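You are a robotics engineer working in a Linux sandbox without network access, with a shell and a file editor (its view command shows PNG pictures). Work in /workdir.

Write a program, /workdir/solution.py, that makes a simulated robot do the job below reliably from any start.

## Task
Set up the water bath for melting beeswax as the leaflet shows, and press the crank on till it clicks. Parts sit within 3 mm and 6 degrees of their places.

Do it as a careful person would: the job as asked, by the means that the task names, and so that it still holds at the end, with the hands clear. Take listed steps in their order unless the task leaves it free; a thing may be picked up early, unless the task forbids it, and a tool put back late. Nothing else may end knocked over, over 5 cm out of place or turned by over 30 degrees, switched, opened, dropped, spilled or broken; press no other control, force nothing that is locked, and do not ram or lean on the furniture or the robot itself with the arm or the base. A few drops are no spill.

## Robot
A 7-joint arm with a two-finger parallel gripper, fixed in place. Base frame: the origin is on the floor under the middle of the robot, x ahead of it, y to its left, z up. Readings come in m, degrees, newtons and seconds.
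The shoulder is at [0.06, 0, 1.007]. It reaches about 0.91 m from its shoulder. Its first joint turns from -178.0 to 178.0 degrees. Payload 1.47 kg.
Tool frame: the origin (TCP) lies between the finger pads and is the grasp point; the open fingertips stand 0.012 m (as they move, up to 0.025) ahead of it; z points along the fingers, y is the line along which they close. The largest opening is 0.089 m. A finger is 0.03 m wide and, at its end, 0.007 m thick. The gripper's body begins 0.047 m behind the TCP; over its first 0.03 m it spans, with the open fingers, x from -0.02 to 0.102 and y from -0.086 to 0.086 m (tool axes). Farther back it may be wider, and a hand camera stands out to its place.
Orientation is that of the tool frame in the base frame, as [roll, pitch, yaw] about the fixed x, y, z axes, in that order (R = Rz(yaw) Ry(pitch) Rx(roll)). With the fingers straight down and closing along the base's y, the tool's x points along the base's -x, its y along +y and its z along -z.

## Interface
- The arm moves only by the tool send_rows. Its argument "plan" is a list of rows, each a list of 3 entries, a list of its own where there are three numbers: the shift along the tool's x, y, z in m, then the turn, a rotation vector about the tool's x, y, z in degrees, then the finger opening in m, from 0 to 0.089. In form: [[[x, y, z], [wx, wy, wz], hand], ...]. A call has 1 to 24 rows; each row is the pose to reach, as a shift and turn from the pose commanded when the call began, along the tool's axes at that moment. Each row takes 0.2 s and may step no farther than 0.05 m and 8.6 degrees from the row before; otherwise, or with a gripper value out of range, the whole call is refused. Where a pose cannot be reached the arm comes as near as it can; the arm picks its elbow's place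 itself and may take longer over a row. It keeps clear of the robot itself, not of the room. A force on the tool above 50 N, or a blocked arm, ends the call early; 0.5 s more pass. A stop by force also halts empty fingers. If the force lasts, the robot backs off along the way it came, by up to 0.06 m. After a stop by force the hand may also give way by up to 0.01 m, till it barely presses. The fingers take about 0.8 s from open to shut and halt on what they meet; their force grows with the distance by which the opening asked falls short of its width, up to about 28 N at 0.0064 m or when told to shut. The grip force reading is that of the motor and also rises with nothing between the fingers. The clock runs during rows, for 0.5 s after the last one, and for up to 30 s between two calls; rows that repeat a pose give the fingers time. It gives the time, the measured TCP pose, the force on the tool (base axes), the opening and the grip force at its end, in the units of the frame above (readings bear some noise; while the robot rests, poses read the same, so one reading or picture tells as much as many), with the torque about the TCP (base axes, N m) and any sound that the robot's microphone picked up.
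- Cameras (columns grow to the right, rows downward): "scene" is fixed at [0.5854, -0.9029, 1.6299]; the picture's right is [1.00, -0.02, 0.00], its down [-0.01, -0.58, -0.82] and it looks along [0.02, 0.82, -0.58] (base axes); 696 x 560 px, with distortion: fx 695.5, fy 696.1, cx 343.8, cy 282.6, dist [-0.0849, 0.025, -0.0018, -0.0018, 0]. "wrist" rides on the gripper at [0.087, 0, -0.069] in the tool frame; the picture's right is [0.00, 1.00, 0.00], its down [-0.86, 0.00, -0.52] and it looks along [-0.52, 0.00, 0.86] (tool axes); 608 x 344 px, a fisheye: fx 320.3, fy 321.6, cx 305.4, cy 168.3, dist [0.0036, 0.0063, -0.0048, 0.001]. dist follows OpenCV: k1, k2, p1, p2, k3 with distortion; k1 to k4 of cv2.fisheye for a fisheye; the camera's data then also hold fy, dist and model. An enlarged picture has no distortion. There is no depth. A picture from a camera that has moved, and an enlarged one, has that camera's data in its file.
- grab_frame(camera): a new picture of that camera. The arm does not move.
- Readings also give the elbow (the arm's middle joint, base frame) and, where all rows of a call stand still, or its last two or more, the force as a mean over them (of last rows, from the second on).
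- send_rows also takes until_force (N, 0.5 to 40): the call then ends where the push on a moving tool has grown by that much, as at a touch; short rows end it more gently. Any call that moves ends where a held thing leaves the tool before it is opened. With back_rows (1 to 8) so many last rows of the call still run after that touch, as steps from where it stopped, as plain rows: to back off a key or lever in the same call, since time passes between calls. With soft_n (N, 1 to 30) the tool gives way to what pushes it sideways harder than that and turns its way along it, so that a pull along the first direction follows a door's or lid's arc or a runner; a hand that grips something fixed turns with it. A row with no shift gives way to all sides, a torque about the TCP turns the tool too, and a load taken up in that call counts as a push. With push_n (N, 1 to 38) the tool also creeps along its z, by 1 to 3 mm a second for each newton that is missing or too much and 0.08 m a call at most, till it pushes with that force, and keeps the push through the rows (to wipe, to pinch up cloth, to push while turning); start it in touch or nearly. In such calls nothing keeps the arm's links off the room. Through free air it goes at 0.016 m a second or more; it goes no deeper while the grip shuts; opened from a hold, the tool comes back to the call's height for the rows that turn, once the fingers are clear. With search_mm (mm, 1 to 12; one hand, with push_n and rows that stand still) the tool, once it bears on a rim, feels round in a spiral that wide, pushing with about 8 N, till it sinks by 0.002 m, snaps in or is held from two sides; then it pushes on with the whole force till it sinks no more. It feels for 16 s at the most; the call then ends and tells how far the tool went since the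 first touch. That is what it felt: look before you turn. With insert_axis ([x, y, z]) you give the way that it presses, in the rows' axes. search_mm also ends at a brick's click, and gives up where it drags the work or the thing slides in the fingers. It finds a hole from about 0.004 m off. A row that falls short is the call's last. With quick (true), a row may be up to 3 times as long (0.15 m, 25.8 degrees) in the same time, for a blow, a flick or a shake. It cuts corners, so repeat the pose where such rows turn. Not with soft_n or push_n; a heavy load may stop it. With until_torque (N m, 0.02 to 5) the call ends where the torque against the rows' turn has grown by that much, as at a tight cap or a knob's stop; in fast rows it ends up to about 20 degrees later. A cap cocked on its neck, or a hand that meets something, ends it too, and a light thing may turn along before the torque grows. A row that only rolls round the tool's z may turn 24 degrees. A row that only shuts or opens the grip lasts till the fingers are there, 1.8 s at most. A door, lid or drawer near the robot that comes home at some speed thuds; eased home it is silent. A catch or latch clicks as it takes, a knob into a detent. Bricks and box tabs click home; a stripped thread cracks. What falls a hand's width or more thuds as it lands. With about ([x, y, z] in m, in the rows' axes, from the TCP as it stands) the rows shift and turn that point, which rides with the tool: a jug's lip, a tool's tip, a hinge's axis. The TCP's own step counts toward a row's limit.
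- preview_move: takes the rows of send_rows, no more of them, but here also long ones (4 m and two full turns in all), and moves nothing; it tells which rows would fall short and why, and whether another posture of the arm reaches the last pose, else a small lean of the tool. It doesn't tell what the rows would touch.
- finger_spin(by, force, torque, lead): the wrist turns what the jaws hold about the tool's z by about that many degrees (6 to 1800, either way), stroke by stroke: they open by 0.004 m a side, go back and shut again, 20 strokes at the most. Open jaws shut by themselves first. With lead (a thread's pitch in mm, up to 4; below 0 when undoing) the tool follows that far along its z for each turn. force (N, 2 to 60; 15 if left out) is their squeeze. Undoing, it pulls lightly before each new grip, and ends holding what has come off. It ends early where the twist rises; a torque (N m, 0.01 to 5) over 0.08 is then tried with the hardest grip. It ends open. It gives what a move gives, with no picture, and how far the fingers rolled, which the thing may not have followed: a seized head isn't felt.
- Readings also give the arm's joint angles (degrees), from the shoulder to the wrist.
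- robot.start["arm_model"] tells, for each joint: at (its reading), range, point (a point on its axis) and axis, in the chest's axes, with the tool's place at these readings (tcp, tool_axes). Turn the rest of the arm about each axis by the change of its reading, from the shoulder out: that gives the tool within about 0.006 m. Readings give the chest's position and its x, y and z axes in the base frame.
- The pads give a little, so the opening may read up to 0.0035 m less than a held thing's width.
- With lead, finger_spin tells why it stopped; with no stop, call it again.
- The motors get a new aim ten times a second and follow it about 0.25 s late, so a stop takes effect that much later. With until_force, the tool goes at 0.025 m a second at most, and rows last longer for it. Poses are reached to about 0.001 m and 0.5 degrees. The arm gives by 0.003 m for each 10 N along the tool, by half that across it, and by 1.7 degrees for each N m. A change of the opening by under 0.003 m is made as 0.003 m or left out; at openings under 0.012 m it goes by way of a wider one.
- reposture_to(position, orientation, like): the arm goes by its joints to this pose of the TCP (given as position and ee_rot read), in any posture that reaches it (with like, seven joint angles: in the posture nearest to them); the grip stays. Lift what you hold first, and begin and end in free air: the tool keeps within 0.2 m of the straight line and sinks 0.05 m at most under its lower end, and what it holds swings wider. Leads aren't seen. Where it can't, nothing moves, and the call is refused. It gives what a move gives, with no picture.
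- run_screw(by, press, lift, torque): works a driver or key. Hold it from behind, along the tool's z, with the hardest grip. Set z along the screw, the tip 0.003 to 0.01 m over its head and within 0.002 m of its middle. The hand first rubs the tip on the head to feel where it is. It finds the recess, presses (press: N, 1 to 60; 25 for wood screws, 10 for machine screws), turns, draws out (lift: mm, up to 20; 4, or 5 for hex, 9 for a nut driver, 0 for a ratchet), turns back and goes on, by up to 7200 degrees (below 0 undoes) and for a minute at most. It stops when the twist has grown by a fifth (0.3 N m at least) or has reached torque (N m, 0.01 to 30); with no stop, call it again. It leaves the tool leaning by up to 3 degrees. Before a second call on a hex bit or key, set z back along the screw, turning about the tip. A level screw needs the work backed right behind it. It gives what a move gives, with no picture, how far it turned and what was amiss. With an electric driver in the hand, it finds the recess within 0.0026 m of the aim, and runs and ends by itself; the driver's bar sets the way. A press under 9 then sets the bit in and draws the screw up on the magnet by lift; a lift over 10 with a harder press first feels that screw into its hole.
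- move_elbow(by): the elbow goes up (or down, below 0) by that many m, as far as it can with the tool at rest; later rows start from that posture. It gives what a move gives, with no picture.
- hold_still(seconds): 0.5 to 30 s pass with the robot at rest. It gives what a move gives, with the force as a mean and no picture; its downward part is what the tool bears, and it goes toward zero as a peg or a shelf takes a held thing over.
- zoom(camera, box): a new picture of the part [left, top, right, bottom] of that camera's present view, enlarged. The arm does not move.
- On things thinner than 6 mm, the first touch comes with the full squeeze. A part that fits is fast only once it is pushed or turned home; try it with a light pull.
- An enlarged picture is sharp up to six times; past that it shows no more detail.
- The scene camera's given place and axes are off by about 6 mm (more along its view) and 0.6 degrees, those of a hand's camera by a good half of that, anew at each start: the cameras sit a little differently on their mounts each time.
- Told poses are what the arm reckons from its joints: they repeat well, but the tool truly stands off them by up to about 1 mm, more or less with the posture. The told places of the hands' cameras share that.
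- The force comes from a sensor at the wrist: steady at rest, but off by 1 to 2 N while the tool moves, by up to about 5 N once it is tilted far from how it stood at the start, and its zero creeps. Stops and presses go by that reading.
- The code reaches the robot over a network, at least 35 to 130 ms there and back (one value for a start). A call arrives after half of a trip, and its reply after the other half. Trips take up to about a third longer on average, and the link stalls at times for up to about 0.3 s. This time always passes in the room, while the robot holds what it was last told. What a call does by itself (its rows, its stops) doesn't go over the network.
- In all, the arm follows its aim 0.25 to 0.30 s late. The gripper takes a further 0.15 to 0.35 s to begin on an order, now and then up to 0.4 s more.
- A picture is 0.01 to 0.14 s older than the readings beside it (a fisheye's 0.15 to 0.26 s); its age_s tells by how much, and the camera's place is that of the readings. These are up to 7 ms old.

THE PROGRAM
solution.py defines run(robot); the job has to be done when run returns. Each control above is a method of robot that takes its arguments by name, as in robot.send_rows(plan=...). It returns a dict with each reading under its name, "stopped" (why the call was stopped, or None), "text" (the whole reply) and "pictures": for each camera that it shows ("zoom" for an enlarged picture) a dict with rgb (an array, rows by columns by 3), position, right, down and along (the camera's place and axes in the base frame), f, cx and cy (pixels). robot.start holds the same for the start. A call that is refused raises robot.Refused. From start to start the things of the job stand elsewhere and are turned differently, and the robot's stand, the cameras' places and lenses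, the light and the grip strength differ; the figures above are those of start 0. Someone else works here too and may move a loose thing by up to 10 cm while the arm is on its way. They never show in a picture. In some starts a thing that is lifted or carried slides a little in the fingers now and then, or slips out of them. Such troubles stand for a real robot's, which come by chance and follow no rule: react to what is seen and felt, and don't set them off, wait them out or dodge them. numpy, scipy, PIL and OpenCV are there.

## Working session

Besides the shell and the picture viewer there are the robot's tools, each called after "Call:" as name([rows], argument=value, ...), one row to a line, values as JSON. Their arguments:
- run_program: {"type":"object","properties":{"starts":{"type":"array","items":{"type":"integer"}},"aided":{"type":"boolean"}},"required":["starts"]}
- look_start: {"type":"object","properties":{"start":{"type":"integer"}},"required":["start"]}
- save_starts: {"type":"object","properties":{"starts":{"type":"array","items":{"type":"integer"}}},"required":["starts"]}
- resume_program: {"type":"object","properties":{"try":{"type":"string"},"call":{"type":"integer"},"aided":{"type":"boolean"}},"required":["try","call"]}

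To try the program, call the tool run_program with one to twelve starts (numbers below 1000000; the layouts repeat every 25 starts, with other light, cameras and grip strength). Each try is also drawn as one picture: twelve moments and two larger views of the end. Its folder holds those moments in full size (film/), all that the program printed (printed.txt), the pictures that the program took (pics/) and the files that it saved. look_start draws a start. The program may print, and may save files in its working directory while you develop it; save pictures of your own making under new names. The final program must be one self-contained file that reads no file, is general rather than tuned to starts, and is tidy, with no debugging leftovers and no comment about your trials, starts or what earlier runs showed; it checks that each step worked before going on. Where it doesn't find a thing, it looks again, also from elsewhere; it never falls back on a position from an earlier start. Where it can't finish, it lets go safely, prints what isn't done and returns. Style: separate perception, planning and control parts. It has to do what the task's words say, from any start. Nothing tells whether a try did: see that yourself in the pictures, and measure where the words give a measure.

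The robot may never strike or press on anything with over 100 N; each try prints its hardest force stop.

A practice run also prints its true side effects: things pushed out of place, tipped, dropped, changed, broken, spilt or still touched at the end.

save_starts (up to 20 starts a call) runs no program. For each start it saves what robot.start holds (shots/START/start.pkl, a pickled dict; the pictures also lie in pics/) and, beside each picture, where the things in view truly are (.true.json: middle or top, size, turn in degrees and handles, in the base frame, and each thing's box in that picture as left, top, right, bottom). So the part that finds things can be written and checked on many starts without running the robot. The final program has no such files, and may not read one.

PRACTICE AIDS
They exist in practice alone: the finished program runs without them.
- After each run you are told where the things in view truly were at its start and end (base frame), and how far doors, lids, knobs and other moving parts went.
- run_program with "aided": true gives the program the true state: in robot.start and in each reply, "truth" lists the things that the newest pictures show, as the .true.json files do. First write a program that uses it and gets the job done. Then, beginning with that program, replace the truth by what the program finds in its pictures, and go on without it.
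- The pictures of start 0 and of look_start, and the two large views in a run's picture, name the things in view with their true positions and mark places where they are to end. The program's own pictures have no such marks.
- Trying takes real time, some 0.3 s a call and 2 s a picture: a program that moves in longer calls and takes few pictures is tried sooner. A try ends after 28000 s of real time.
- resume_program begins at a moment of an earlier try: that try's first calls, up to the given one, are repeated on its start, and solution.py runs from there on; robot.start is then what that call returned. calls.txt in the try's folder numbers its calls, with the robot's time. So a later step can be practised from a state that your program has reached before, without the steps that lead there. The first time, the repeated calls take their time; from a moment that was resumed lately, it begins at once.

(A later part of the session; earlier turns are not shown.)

```bash
cd /workdir && ls && ls src dev && wc -l src/*.py && cat build.sh && cat src/a_geometry.py src/b_shape.py src/c_parts.py
```

```text
__pycache__
build.sh
dev
pics
runs
shots
show.py
solution.py
src
start0
dev:
collect.py
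collect2.py
core0.py
lib.py
m2.py
meas.py
mont.py
st0.py
survey_only.py
t1.py
t2.py
t3.py
t4.py
t5.py
t6.py
t7.py
t8.py
t9.py

src:
a_geometry.py
b_shape.py
c_parts.py
d_fit.py
e_scan.py
f_world.py
g_plan.py
h_grasp.py
i_arm.py
  146 src/a_geometry.py
  178 src/b_shape.py
  194 src/c_parts.py
  310 src/d_fit.py
  205 src/e_scan.py
  132 src/f_world.py
  176 src/g_plan.py
  138 src/h_grasp.py
   75 src/i_arm.py
 1554 total
#!/bin/bash
# usage: build.sh [extra files]
cd /workdir
python3 - "$@" <<'P'
import sys,glob
parts=[open(f).read().strip('\n') for f in sorted(glob.glob('src/*.py'))+sys.argv[1:]]
open('solution.py','w').write('\n\n\n'.join(parts)+'\n')
P
python3 -m py_compile solution.py && wc -l solution.py
"""Sets up the water bath of the leaflet.

In the leaflet's order: the stand stays where it is; then come the tea light, the
pan, the cover, the beaker, the paddle, the lid, the crank and the thermometer.

The file has five parts: geometry, the shapes of the things, perception, planning
and control. Lengths are in metres, except that shapes are drawn in millimetres.
"""
import collections
import functools
import itertools

import cv2
import numpy as np
from scipy.spatial import ConvexHull
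from scipy.spatial.transform import Rotation, Slerp

# ======================================================================
# Geometry
# ======================================================================

MM = 0.001
X, Y, Z = np.eye(3)


def unit(v):
    v = np.asarray(v, float)
    return v / np.maximum(np.linalg.norm(v, axis=-1, keepdims=True), 1e-12)


def rotation(vector):
    return Rotation.from_rotvec(vector).as_matrix()


def rotation_vector(matrix):
    return Rotation.from_matrix(matrix).as_rotvec()


def about(axis, degrees):
    return rotation(np.radians(degrees) * np.asarray(axis, float))


def frame(turn=np.eye(3), origin=(0.0, 0.0, 0.0)):
    pose = np.eye(4)
    pose[:3, :3], pose[:3, 3] = turn, origin
    return pose


def frames(turns, origins):
    """A stack of poses; either argument may be one for all."""
    poses = np.tile(np.eye(4), np.broadcast_shapes(np.shape(turns)[:-2], np.shape(origins)[:-1]) + (1, 1))
    poses[:, :3, :3], poses[:, :3, 3] = turns, origins
    return poses


def inverse(pose):
    return frame(pose[:3, :3].T, -pose[:3, :3].T @ pose[:3, 3])


def spun(pose, degrees):
    """The pose turned about its own z; several angles give a stack."""
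    degrees = np.asarray(degrees, float)
    return pose @ (frames(about(Z, degrees[:, None]), np.zeros(3)) if degrees.ndim else frame(about(Z, degrees)))


def backed(tool, distance):
    """The tool drawn back along its fingers."""
    return tool @ frame(origin=-distance * Z)


def tilt(pose):
    """Degrees between a pose's z and the vertical."""
    return np.degrees(np.arccos(np.clip(pose[..., 2, 2], -1, 1)))


def carry(pose, points):
    """Points of a frame in its parent's axes; a stack of poses gives a stack of point sets."""
    moved = np.asarray(points) @ np.swapaxes(pose[..., :3, :3], -1, -2)
    return moved + (pose[:3, 3] if pose.ndim == 2 else pose[:, None, :3, 3])


def shifted(pose, shift):
    """The pose (or stack of poses) moved along the base's axes."""
    moved = pose.copy()
    moved[..., :3, 3] += shift
    return moved


def twisted(pose, twist):
    """The pose shifted by twist[:3] and turned by twist[3:], both in its own axes."""
    return pose @ frame(rotation(twist[3:]), twist[:3])


def angle_between(a, b):
    return float(np.degrees(np.arccos(np.clip(unit(a) @ unit(b), -1, 1))))


def turn_onto(a, b):
    """The shortest rotation that takes direction a to direction b."""
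    return about(unit(np.cross(a, b)), angle_between(a, b))


def pose_gap(a, b):
    """Distance and angle (degrees) between two poses."""
    return (float(np.linalg.norm(a[:3, 3] - b[:3, 3])),
            float(np.degrees(np.linalg.norm(rotation_vector(a[:3, :3].T @ b[:3, :3])))))


def straight_path(a, b, step=0.02, degrees=6.0):
    """Evenly spaced poses from a (left out) to b."""
    distance, angle = pose_gap(a, b)
    count = int(max(1, np.ceil(distance / step), np.ceil(angle / degrees)))
    turn = rotation_vector(a[:3, :3].T @ b[:3, :3])
    return np.array([frame(a[:3, :3] @ rotation(turn * s), a[:3, 3] + (b[:3, 3] - a[:3, 3]) * s)
                     for s in np.arange(1, count + 1) / count])


def step_lengths(path, step, degrees):
    """The path's steps, counted in the given distance or angle, whichever makes more."""
    turns = rotation_vector(np.swapaxes(path[:-1, :3, :3], 1, 2) @ path[1:, :3, :3])
    return np.maximum(np.linalg.norm(np.diff(path[:, :3, 3], axis=0), axis=1) / step,
                      np.degrees(np.linalg.norm(turns, axis=1)) / degrees)


def paced(path, step, degrees):
    """Poses along the path (its start left out) that are no farther apart than given, with a gentle start and end."""
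    progress = np.r_[0, np.cumsum(step_lengths(path, step, degrees) + 1e-6)]
    count = int(np.ceil(progress[-1])) + (2 if progress[-1] > 2 else 0)
    pace = np.minimum(3, np.minimum(np.arange(count), np.arange(count)[::-1]) + 1)
    marks = np.minimum(np.cumsum(pace) / pace.sum(), 1) * progress[-1]
    turns = Slerp(progress, Rotation.from_matrix(path[:, :3, :3]))(marks).as_matrix()
    return frames(turns, np.transpose([np.interp(marks, progress, axis) for axis in path[:, :3, 3].T]))


def ramp(value, low, high):
    return np.clip((value - low) / (high - low), 0, 1)


def wrap(degrees, period=360.0):
    return (degrees + period / 2) % period - period / 2


def heading(direction):
    return float(np.degrees(np.arctan2(direction[1], direction[0])))


# ======================================================================
# Shapes
# ======================================================================

class Solid:
    """A convex block given by its bounding planes, with an optional convex bore."""

    def __init__(self, planes, corners, bore=None):
        self.planes, self.corners, self.bore = planes, corners, bore
        self.centre = (corners.min(0) + corners.max(0)) / 2
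        self.radius = np.linalg.norm(corners - self.centre, axis=1).max()

    def distance(self, points):
        """Signed distance of points; never more than the true one."""
        distance = (points @ self.planes[:, :3].T - self.planes[:, 3]).max(-1)
        if self.bore is not None:
            distance = np.maximum(distance, -self.bore.distance(points))
        return distance

    def skin(self, spacing):
        low, high = self.corners.min(0), self.corners.max(0)
        axes = [np.linspace(a, b, int(np.ceil((b - a) / spacing)) + 1) for a, b in zip(low, high)]
        points = np.stack(np.meshgrid(*axes), -1).reshape(-1, 3)
        points = points[np.abs(self.distance(points)) < 0.55 * spacing]
        heights = points @ self.planes[:, :3].T - self.planes[:, 3]
        points = points - np.maximum(heights.max(1), 0)[:, None] * self.planes[heights.argmax(1), :3]
        return points[self.distance(points) < 0.0005]

    def span(self, points, eye, shrink):
        """Where the lines from points (0) to the eye (1) enter and leave the block."""
        room = self.planes[:, 3] - shrink - points @ self.planes[:, :3].T
        rate = (eye - points) @ self.planes[:, :3].T
        cross = room / np.where(np.abs(rate) < 1e-12, 1e-12, rate)
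        return (np.where(rate <= -1e-12, cross, 0.0).max(1).clip(0, None),
                np.where(rate > -1e-12, cross, 1.0).min(1).clip(None, 1))

    def hides(self, points, eye, shrink):
        enter, leave = self.span(points, eye, shrink)
        hidden = enter < leave
        if self.bore is not None:
            bore_enter, bore_leave = self.bore.span(points, eye, -shrink)
            hidden &= ~((bore_enter <= enter) & (bore_leave >= leave))
        return hidden


def block(x, y, z, bore=None):
    """A box between the given limits (mm)."""
    low, high = np.sort(np.array([x, y, z], float), axis=1).T * MM
    planes = np.vstack([np.c_[np.eye(3), high], np.c_[-np.eye(3), -low]])
    return Solid(planes, np.array(list(itertools.product(*zip(low, high)))), bore)


def hull(corners):
    """The convex block spanned by the corners (mm)."""
    corners = np.array(corners, float) * MM
    return Solid(np.unique(ConvexHull(corners).equations.round(7), axis=0) * [1, 1, 1, -1], corners)


def turned(profile, x=0.0, bore=None):
    """A convex body of revolution about an upright axis at x; profile: (radius, z) upwards, mm."""
    profile, centre = np.array(profile, float) * MM, X * x * MM
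    sides = 32 if profile[:, 0].max() > 0.015 else 16
    angles = np.arange(sides) * 2 * np.pi / sides
    outward = np.c_[np.cos(angles), np.sin(angles), np.zeros(sides)]
    planes = [[0, 0, -1, -profile[0, 1]], [0, 0, 1, profile[-1, 1]]]
    for (r0, z0), (r1, z1) in zip(profile, profile[1:]):
        normals = unit(outward * (z1 - z0) - Z * (r1 - r0))
        touch = centre + outward * r0 * np.cos(np.pi / sides) + Z * z0
        planes.extend(np.c_[normals, (normals * touch).sum(1)])
    return Solid(np.array(planes), np.vstack([centre + outward * r + Z * z for r, z in profile]), bore)


def bore(radius, x=0.0):
    return turned([(radius, -500), (radius, 500)], x)


def line(a, b, weight=1.0, spacing=2.5):
    """Samples of a straight edge: rows of point, direction and weight."""
    a, b = np.array(a, float), np.array(b, float)
    count = max(2, int(np.linalg.norm(b - a) / spacing))
    steps = (np.arange(count)[:, None] + 0.5) / count
    return np.c_[(a + (b - a) * steps) * MM, np.tile(unit(b - a), (count, 1)), np.full(count, weight)]


def loop(corners, weight=1.0, spacing=2.5):
    return np.vstack([line(a, b, weight, spacing) for a, b in zip(corners, corners[1:] + corners[:1])])


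def rectangle(half_x, half_y, z, weight=1.0, x=0.0, spacing=4.0):
    return loop([(x + i * half_x, j * half_y, z) for i, j in ((1, 1), (-1, 1), (-1, -1), (1, -1))],
                weight, spacing)


def uprights(half_x, half_y, z0, z1, weight=1.0):
    return np.vstack([line((i * half_x, j * half_y, z0), (i * half_x, j * half_y, z1), weight, 4.0)
                      for i in (1, -1) for j in (1, -1)])


def circle(radius, z, weight=1.0, x=0.0):
    count = int(max(16, 2.6 * radius))
    angles = np.arange(count) * 2 * np.pi / count
    cos, sin, zero = np.cos(angles), np.sin(angles), np.zeros(count)
    return np.c_[(x + radius * cos) * MM, radius * sin * MM, zero + z * MM, -sin, cos, zero, zero + weight]


def flank(profile, weight=1.0, x=0.0):
    """Samples of a surface of revolution, whose outline depends on the view: x, radius, z, slope, weight."""
    rows = []
    for (r0, z0), (r1, z1) in zip(profile, profile[1:]):
        samples = line((r0, 0, z0), (r1, 0, z1), weight, 1.8)
        rows.extend([x * MM, r, z, (r1 - r0) / (z1 - z0), weight] for r, z in samples[:, [0, 2]])
    return np.array(rows)


class Shape:
    """What a thing fills (solids), the edges that it shows and some spots of known colour.

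    facing tells, for colours that show on one side only, which way that side looks."""

    def __init__(self, solids, edges=(), flanks=(), spots=None, facing=None, clear=False):
        self.solids, self.facing, self.clear = solids, facing or {}, clear
        self.edges = np.vstack([np.zeros((0, 7)), *edges])
        self.flanks = np.vstack([np.zeros((0, 5)), *flanks])
        self.spots = {colour: np.array(points, float) * MM for colour, points in (spots or {}).items()}
        self.corners = np.vstack([solid.corners for solid in solids])
        self.low, self.high = self.corners.min(0), self.corners.max(0)
        self.centre = (self.low + self.high) / 2
        self.radius = np.linalg.norm(self.corners - self.centre, axis=1).max()

    def contours(self, eye):
        """Edge and outline samples as seen from the eye, hidden ones included."""
        x, radius, z, slope, weight = self.flanks.T
        sideways = np.maximum(np.hypot(eye[0] - x, eye[1]), 1e-6)
        cosine = (radius + slope * (eye[2] - z)) / sideways
        rows = [self.edges]
        for sign in (1, -1):
            angle = np.arctan2(eye[1], eye[0] - x) + sign * np.arccos(cosine.clip(-1, 1))
            cos, sin = np.cos(angle), np.sin(angle)
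            along = unit(np.c_[slope * cos, slope * sin, np.ones(len(x))])
            rows.append(np.c_[x + radius * cos, radius * sin, z, along, weight][np.abs(cosine) < 0.97])
        return np.vstack(rows)

    @functools.lru_cache(maxsize=None)
    def sketch(self, direction):
        """A few dozen contour samples that are visible from a direction."""
        eye = self.centre + unit(direction) * (0.35 + 2 * self.radius)
        rows = self.contours(eye)
        weight = rows[:, 6] * np.linalg.norm(np.cross(rows[:, 3:6], unit(direction)), axis=1)
        weight = np.where(self.hides(rows[:, :3], eye, 0.0002), 1e-9, weight)
        return rows[np.searchsorted(np.cumsum(weight), (np.arange(56) + 0.5) / 56 * weight.sum())]

    @functools.lru_cache(maxsize=None)
    def skin(self, spacing):
        """Points all over the surface."""
        return np.vstack([solid.skin(spacing) for solid in self.solids])

    def hides(self, points, eye, shrink):
        hidden = np.zeros(len(points), bool)
        if self.clear or not len(points):
            return hidden
        rays = unit(eye - points)
        for solid in self.solids:
            offset = solid.centre - points
            near = ~hidden & (np.linalg.norm(np.cross(offset, rays), axis=1) < solid.radius + abs(shrink))
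            if near.any():
                hidden[near] = solid.hides(points[near], eye, shrink)
        return hidden

    def distance(self, points, reach=0.03):
        """Signed distance of each point, capped at reach."""
        distance = np.full(len(points), reach)
        for solid in self.solids:
            near = ((points > solid.corners.min(0) - reach) & (points < solid.corners.max(0) + reach)).all(1)
            if near.any():
                distance[near] = np.minimum(distance[near], solid.distance(points[near]))
        return distance


def ring_of(radius, z, count=8, x=0.0):
    return [(x + radius * np.cos(a), radius * np.sin(a), z) for a in np.arange(count) * 2 * np.pi / count]


def grid_of(xs, ys, z):
    return [(x, y, z) for x in xs for y in ys]


def board_shape():
    corners = [(i * (330 - inset), j * (160 - inset), z) for i in (1, -1) for j in (1, -1)
               for inset, z in ((0.2, 0), (0.2, 8.5), (2.5, 10))]
    return Shape([hull(corners)], [rectangle(329.8, 159.8, 8.5, spacing=10.0)])


def leaflet_shape():
    sheet = [(210, 0, 3), (210, 146, 261), (-210, 146, 261), (-210, 0, 3)]
    return Shape([hull(sheet + [(210, 193, 0), (-210, 193, 0)])], [loop(sheet, spacing=10.0)])


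def stand_shape():
    solids = [block((-87.7, 87.7), (-57.7, 57.7), (0, 5.8)), turned([(23.5, 6), (23.5, 11)], bore=bore(20)),
              block((-87, 87), (-57, 57), (41, 45), block((-72, 72), (-42, 42), (0, 99))),
              block((-85, 85), (-55, 55), (45, 55), block((-80, 80), (-50, 50), (0, 99)))]
    solids += [block((i * 77, i * 87), (j * 47, j * 57), (6, 41)) for i in (1, -1) for j in (1, -1)]
    edges = [rectangle(87.7, 57.7, 5.7, 0.6), rectangle(87, 57, 45, 0.6), rectangle(87, 57, 41.2, 0.5),
             rectangle(72, 42, 45, 0.5), rectangle(72, 42, 41.2, 0.5), rectangle(85, 55, 54.8),
             rectangle(82, 52, 54.8, 0.5), circle(23.5, 11, 0.7), circle(20, 11, 0.7)]
    return Shape(solids, edges, spots={"dark": grid_of((-60, -30, 30, 60), (-25, 25), 6)})


def tealight_shape():
    return Shape([turned([(19, 0), (19, 16)])], [circle(18.25, 16), circle(19, 0.5, 0.5)],
                 [flank([(19, 1), (19, 15)], 0.7)], {"yellow": ring_of(10, 16), "plain": ring_of(10, 0)},
                 facing={"yellow": Z, "plain": -Z})


def pan_shape():
    walls = block((-78, 78), (-48, 48), (0, 55), block((-75, 75), (-45, 45), (3, 99)))
    edges = [rectangle(78, 48, 55), rectangle(75, 45, 55), rectangle(78, 48, 0.2, 0.3), uprights(78, 48, 0, 55, 0.6)]
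    return Shape([walls], edges, spots={"plain": grid_of((-50, 0, 50), (-25, 25), 50)})


SOCKET_X = 57


def cover_shape():
    knob = [(-57 + i * x, j * y, z) for i in (1, -1) for j in (1, -1)
            for x, y, z in ((13, 4.8, 11), (11.3, 6.5, 11), (13, 4.8, 30), (11.3, 6.5, 30), (11.3, 4.8, 32))]
    solids = [block((-81, 81), (-51, 51), (6, 11), bore(28)), block((-74, 74), (-44, 44), (0, 6), bore(28)),
              hull(knob), turned([(9, 11), (9, 23)], SOCKET_X, bore(2.6, SOCKET_X))]
    edges = [rectangle(81, 51, 10.9), rectangle(81, 51, 6.1, 0.4), circle(30, 11), circle(28, 8.7),
             circle(9.1, 23, 1, SOCKET_X), circle(5.5, 23, 1, SOCKET_X)]
    edges += [line((-67, y, 31), (-47, y, 31)) for y in (5.7, -5.7)]
    edges += [line((x, y, 14), (x, y, 29), 0.5) for x in (-69.2, -44.8) for y in (5.7, -5.7)]
    return Shape(solids, edges, spots={"red": grid_of((-65, -25, 25, 65), (-40, 40), 11), "dark": [(-57, 0, 26)]})


def beaker_shape():
    edges = [circle(27, 85), circle(24, 85, 0.6), circle(27, 0.6, 0.4), circle(24, 4.5, 0.4)]
    edges += [circle(27.1, z, 0.5) for z in (25, 45, 65)]
    return Shape([turned([(27, 0), (27, 85)], bore=turned([(24, 4), (24, 99)]))], edges,
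                 [flank([(27, 2), (27, 83)])], {"plain": [(0, 0, z) for z in (10, 25, 40)]}, clear=True)


def paddle_shape():
    shaft = [(4, 0), (4, 109), (2.5, 112)]
    blade = np.vstack([line((5, y, 45), (19, y, 45)) for y in (2, -2)]
                      + [line((22, y, 4), (22, y, 42), 0.7) for y in (2, -2)])
    edges = [np.c_[blade[:, :3] @ about(Z, a).T, blade[:, 3:6] @ about(Z, a).T, blade[:, 6]] for a in (0, 90, 180, 270)]
    solids = [turned(shaft), block((-22, 22), (-2, 2), (0, 45)), block((-2, 2), (-22, 22), (0, 45))]
    return Shape(solids, edges + [circle(2.5, 112)], [flank([(3.9, 46), (3.9, 109), (2.5, 112)])],
                 {"blue": [(0, 0, z) for z in (15, 30, 45, 70, 95)]})


def lid_shape():
    solids = [turned([(28.5, 6), (28.5, 16)], bore=bore(4.6)), turned([(21, 0), (23, 6)], bore=bore(4.6))]
    return Shape(solids, [circle(28.5, 16), circle(4.6, 16), circle(28.5, 5.9, 0.5)],
                 [flank([(28.5, 6), (28.5, 16)], 0.6)], {"white": ring_of(16, 16)})


def crank_shape():
    hub, handle = [(11, 0), (11, 18), (9.5, 19.8)], [(5, 5), (7.5, 13), (7.5, 26), (4.9, 29)]
    solids = [turned(hub, bore=turned([(4.3, -9), (4.3, 15)])), block((8, 45.8), (-5.8, 5.8), (0.2, 4.8)),
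              turned(handle, 40)]
    edges = [circle(11, 0), circle(9.5, 19.8, 0.5), circle(11, 18), circle(4.9, 29, 1, 40), circle(7.5, 26, 0.3, 40)]
    edges += [line((11, y, z), (45, y, z)) for y in (5.7, -5.7) for z in (0.3, 4.7)]
    edges += [line((45.7, -5, z), (45.7, 5, z)) for z in (0.3, 4.7)]
    return Shape(solids, edges, [flank(hub), flank(handle, 1, 40)],
                 {"dark": ring_of(4, 10, 4), "wood": [(40, 0, 16), (40, 0, 22)]})


def thermometer_shape():
    stem, neck, dial = [(0.6, 0), (2, 4), (2, 47.5)], [(5, 47.5), (5, 54)], [(16, 54), (17.5, 55.8), (17.5, 66)]
    edges = [circle(17.5, 66), circle(16.1, 66), circle(17.5, 55.8, 0.7), circle(5, 47.5, 0.4)]
    return Shape([turned(stem), turned(neck), turned(dial)], edges, [flank(stem), flank(neck, 0.6), flank(dial)],
                 {"plain": ring_of(8, 61, 4)})


def holder_shape():
    foot, post = [(30, 0), (30, 2.8), (29, 4)], [(8, 4), (8, 55)]
    return Shape([turned(foot), turned(post, bore=bore(2.6))],
                 [circle(30, 2.7, 0.5), circle(29, 4), circle(8, 55), circle(4.9, 55)], [flank(post)],
                 {"plain": ring_of(20, 4)})


SHAPES = {"board": board_shape(), "leaflet": leaflet_shape(), "stand": stand_shape(), "tealight": tealight_shape(),
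          "pan": pan_shape(), "cover": cover_shape(), "beaker": beaker_shape(), "paddle": paddle_shape(),
          "lid": lid_shape(), "crank": crank_shape(), "thermometer": thermometer_shape(), "holder": holder_shape()}

# After how many degrees about its own z a thing looks the same again; 0 for round ones.
SYMMETRY = {"board": 180, "leaflet": 360, "stand": 180, "tealight": 0, "pan": 180, "cover": 360, "beaker": 0,
            "paddle": 90, "lid": 0, "crank": 360, "thermometer": 0, "holder": 0}

# Where a part belongs: on which thing, where on it, at which turns (None for any), how deep it
# goes in (all mm and degrees), and how far the hand may lean while it puts the part there.
Seat = collections.namedtuple("Seat", "parent x z turns depth lean")
SEATS = {"tealight": Seat("stand", 0, 6, None, 5, 60),
         "pan": Seat("stand", 0, 45, (0, 180), 10, 60),
         "cover": Seat("pan", 0, 49, (0, 180), 6, 60),
         "beaker": Seat("cover", 0, -43, None, 54, 60),
         "paddle": Seat("beaker", 0, 4, (0, 90, 180, 270), 81, 60),
         "lid": Seat("beaker", 0, 79, None, 37, 60),
         "crank": Seat("paddle", 0, 97, (0,), 15, 26),
         "thermometer": Seat("cover", SOCKET_X, -24.5, None, 47.5, 60)}

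# Where the pads may pinch a part: along an upright line at (x, y) from low to high, closing along
# the azimuth on that width (mm and degrees), and what speaks against it.
Hold = collections.namedtuple("Hold", "x y low high azimuth width cost")
HOLDS = {"tealight": [Hold(0, 0, 3, 16, 90, 38, 0)],
         "pan": [Hold(x, y, 28, 55, 90, 3, abs(x) / 80) for x in (0, -25, 25) for y in (46.5, -46.5)]
                + [Hold(x, 0, 28, 55, 0, 3, 0.8) for x in (76.5, -76.5)],
         "cover": [Hold(-57, 0, 13, 30, 0, 26, 0), Hold(-57, 0, 13, 30, 90, 13, 0.2)]
                  + [Hold(SOCKET_X, 0, 12, 23, azimuth, 18, 1.0) for azimuth in range(0, 180, 30)],
         "beaker": [Hold(0, 0, 60, 85, 90, 54, 0)],
         "paddle": [Hold(0, 0, 86, 109, azimuth, 8, 0) for azimuth in range(0, 180, 15)],
         "lid": [Hold(0, 0, 6, 16, 90, 57, 0)],
         "crank": [Hold(0, 0, 2, 18, azimuth, 22, abs(azimuth - 90) / 200) for azimuth in range(45, 136, 15)]
                  + [Hold(0, 0, 6, 18, 0, 22, 0.4), Hold(18.25, 0, 7, 23, 0, 58.5, 0.5)],
         "thermometer": [Hold(0, 0, 56, 66, 90, 35, 0)]}

OPEN = 0.089
LINK_RADIUS, LINK_SHADOW = 0.062, 0.085
WRIST_CAMERA = frame(about(Y, -31.1) @ about(Z, 90), (0.087, 0.0, -0.069))


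def fingertip(opening):
    """How far the fingertips stand ahead of the TCP; the fingers swing on links 55 mm long."""
    return np.sqrt(0.055 ** 2 - (opening / 2 - 0.009) ** 2) - 0.03


@functools.lru_cache(maxsize=None)
def finger_shape(opening):
    half, tip = opening / 2 / MM, fingertip(opening) / MM
    solids = []
    for side in (1, -1):
        outline = [(x, side * (half + y), tip + z) for y in (0.2, 7)
                   for x, z in ((16, -39), (16, -3), (13, 0), (-13, 0), (-16, -3), (-16, -39))]
        solids += [hull(outline), block((-10, 10), (side * (half + 7), side * (half + 14)), (tip - 45, tip - 16))]
    return Shape(solids)


CAMERA_SHAPE = Shape([block((66, 104), (-14, 14), (-92, -52)),
                      hull([(x, y, z + dz) for x, z in ((30, -124), (75, -92)) for y in (6, -6) for dz in (7, -7)])])


@functools.lru_cache(maxsize=None)
def palm_shape(opening):
    """The hand behind the fingers: links, body and the box on its back."""
    half, tip = opening / 2 / MM, fingertip(opening) / MM
    solids = [hull([(i * x, j * 52, z) for x, z in ((20, -47), (38, -145)) for i in (1, -1) for j in (1, -1)]),
              block((-58, -30), (-15, 15), (-125, -85)), turned([(48, -200), (48, -145)])]
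    for side in (1, -1):
        inner = [(half + 4, tip - 42), (half + 12, tip - 39), (half + 18, tip - 46), (26, -80), (14, -76)]
        outer = [(half + 12, tip - 42), (half + 32, tip - 57), (min(half + 53, 87), tip - 72),
                 (min(half + 53, 87), -86), (45, -95), (half + 8, tip - 52)]
        for outline, width in ((inner, 16), (outer, 10)):
            solids.append(hull([(x, side * y, z) for y, z in outline for x in (width, -width)]))
    return Shape(solids)


@functools.lru_cache(maxsize=None)
def hand_shape(opening):
    """The whole hand, with those edges of the fingers that the wrist camera sees against the background."""
    half, tip = opening / 2 / MM, fingertip(opening) / MM
    edges = []
    for side in (1, -1):
        pad = side * (half + 0.2)
        edges += [line((-14.5, pad, tip - 33), (-14.5, pad, tip - 5), 1.0, 1.0),
                  line((-11, pad, tip - 0.85), (9, pad, tip - 0.85), 1.0, 1.0),
                  line((14.5, side * (half + 2.5), tip - 0.5), (14.5, side * (half + 6), tip - 0.5), 1.0, 0.3),
                  line((16, side * (half + 7.05), tip - 14), (16, side * (half + 7.05), tip - 4), 1.0, 0.7)]
    return Shape(finger_shape(opening).solids + palm_shape(opening).solids, edges)
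```

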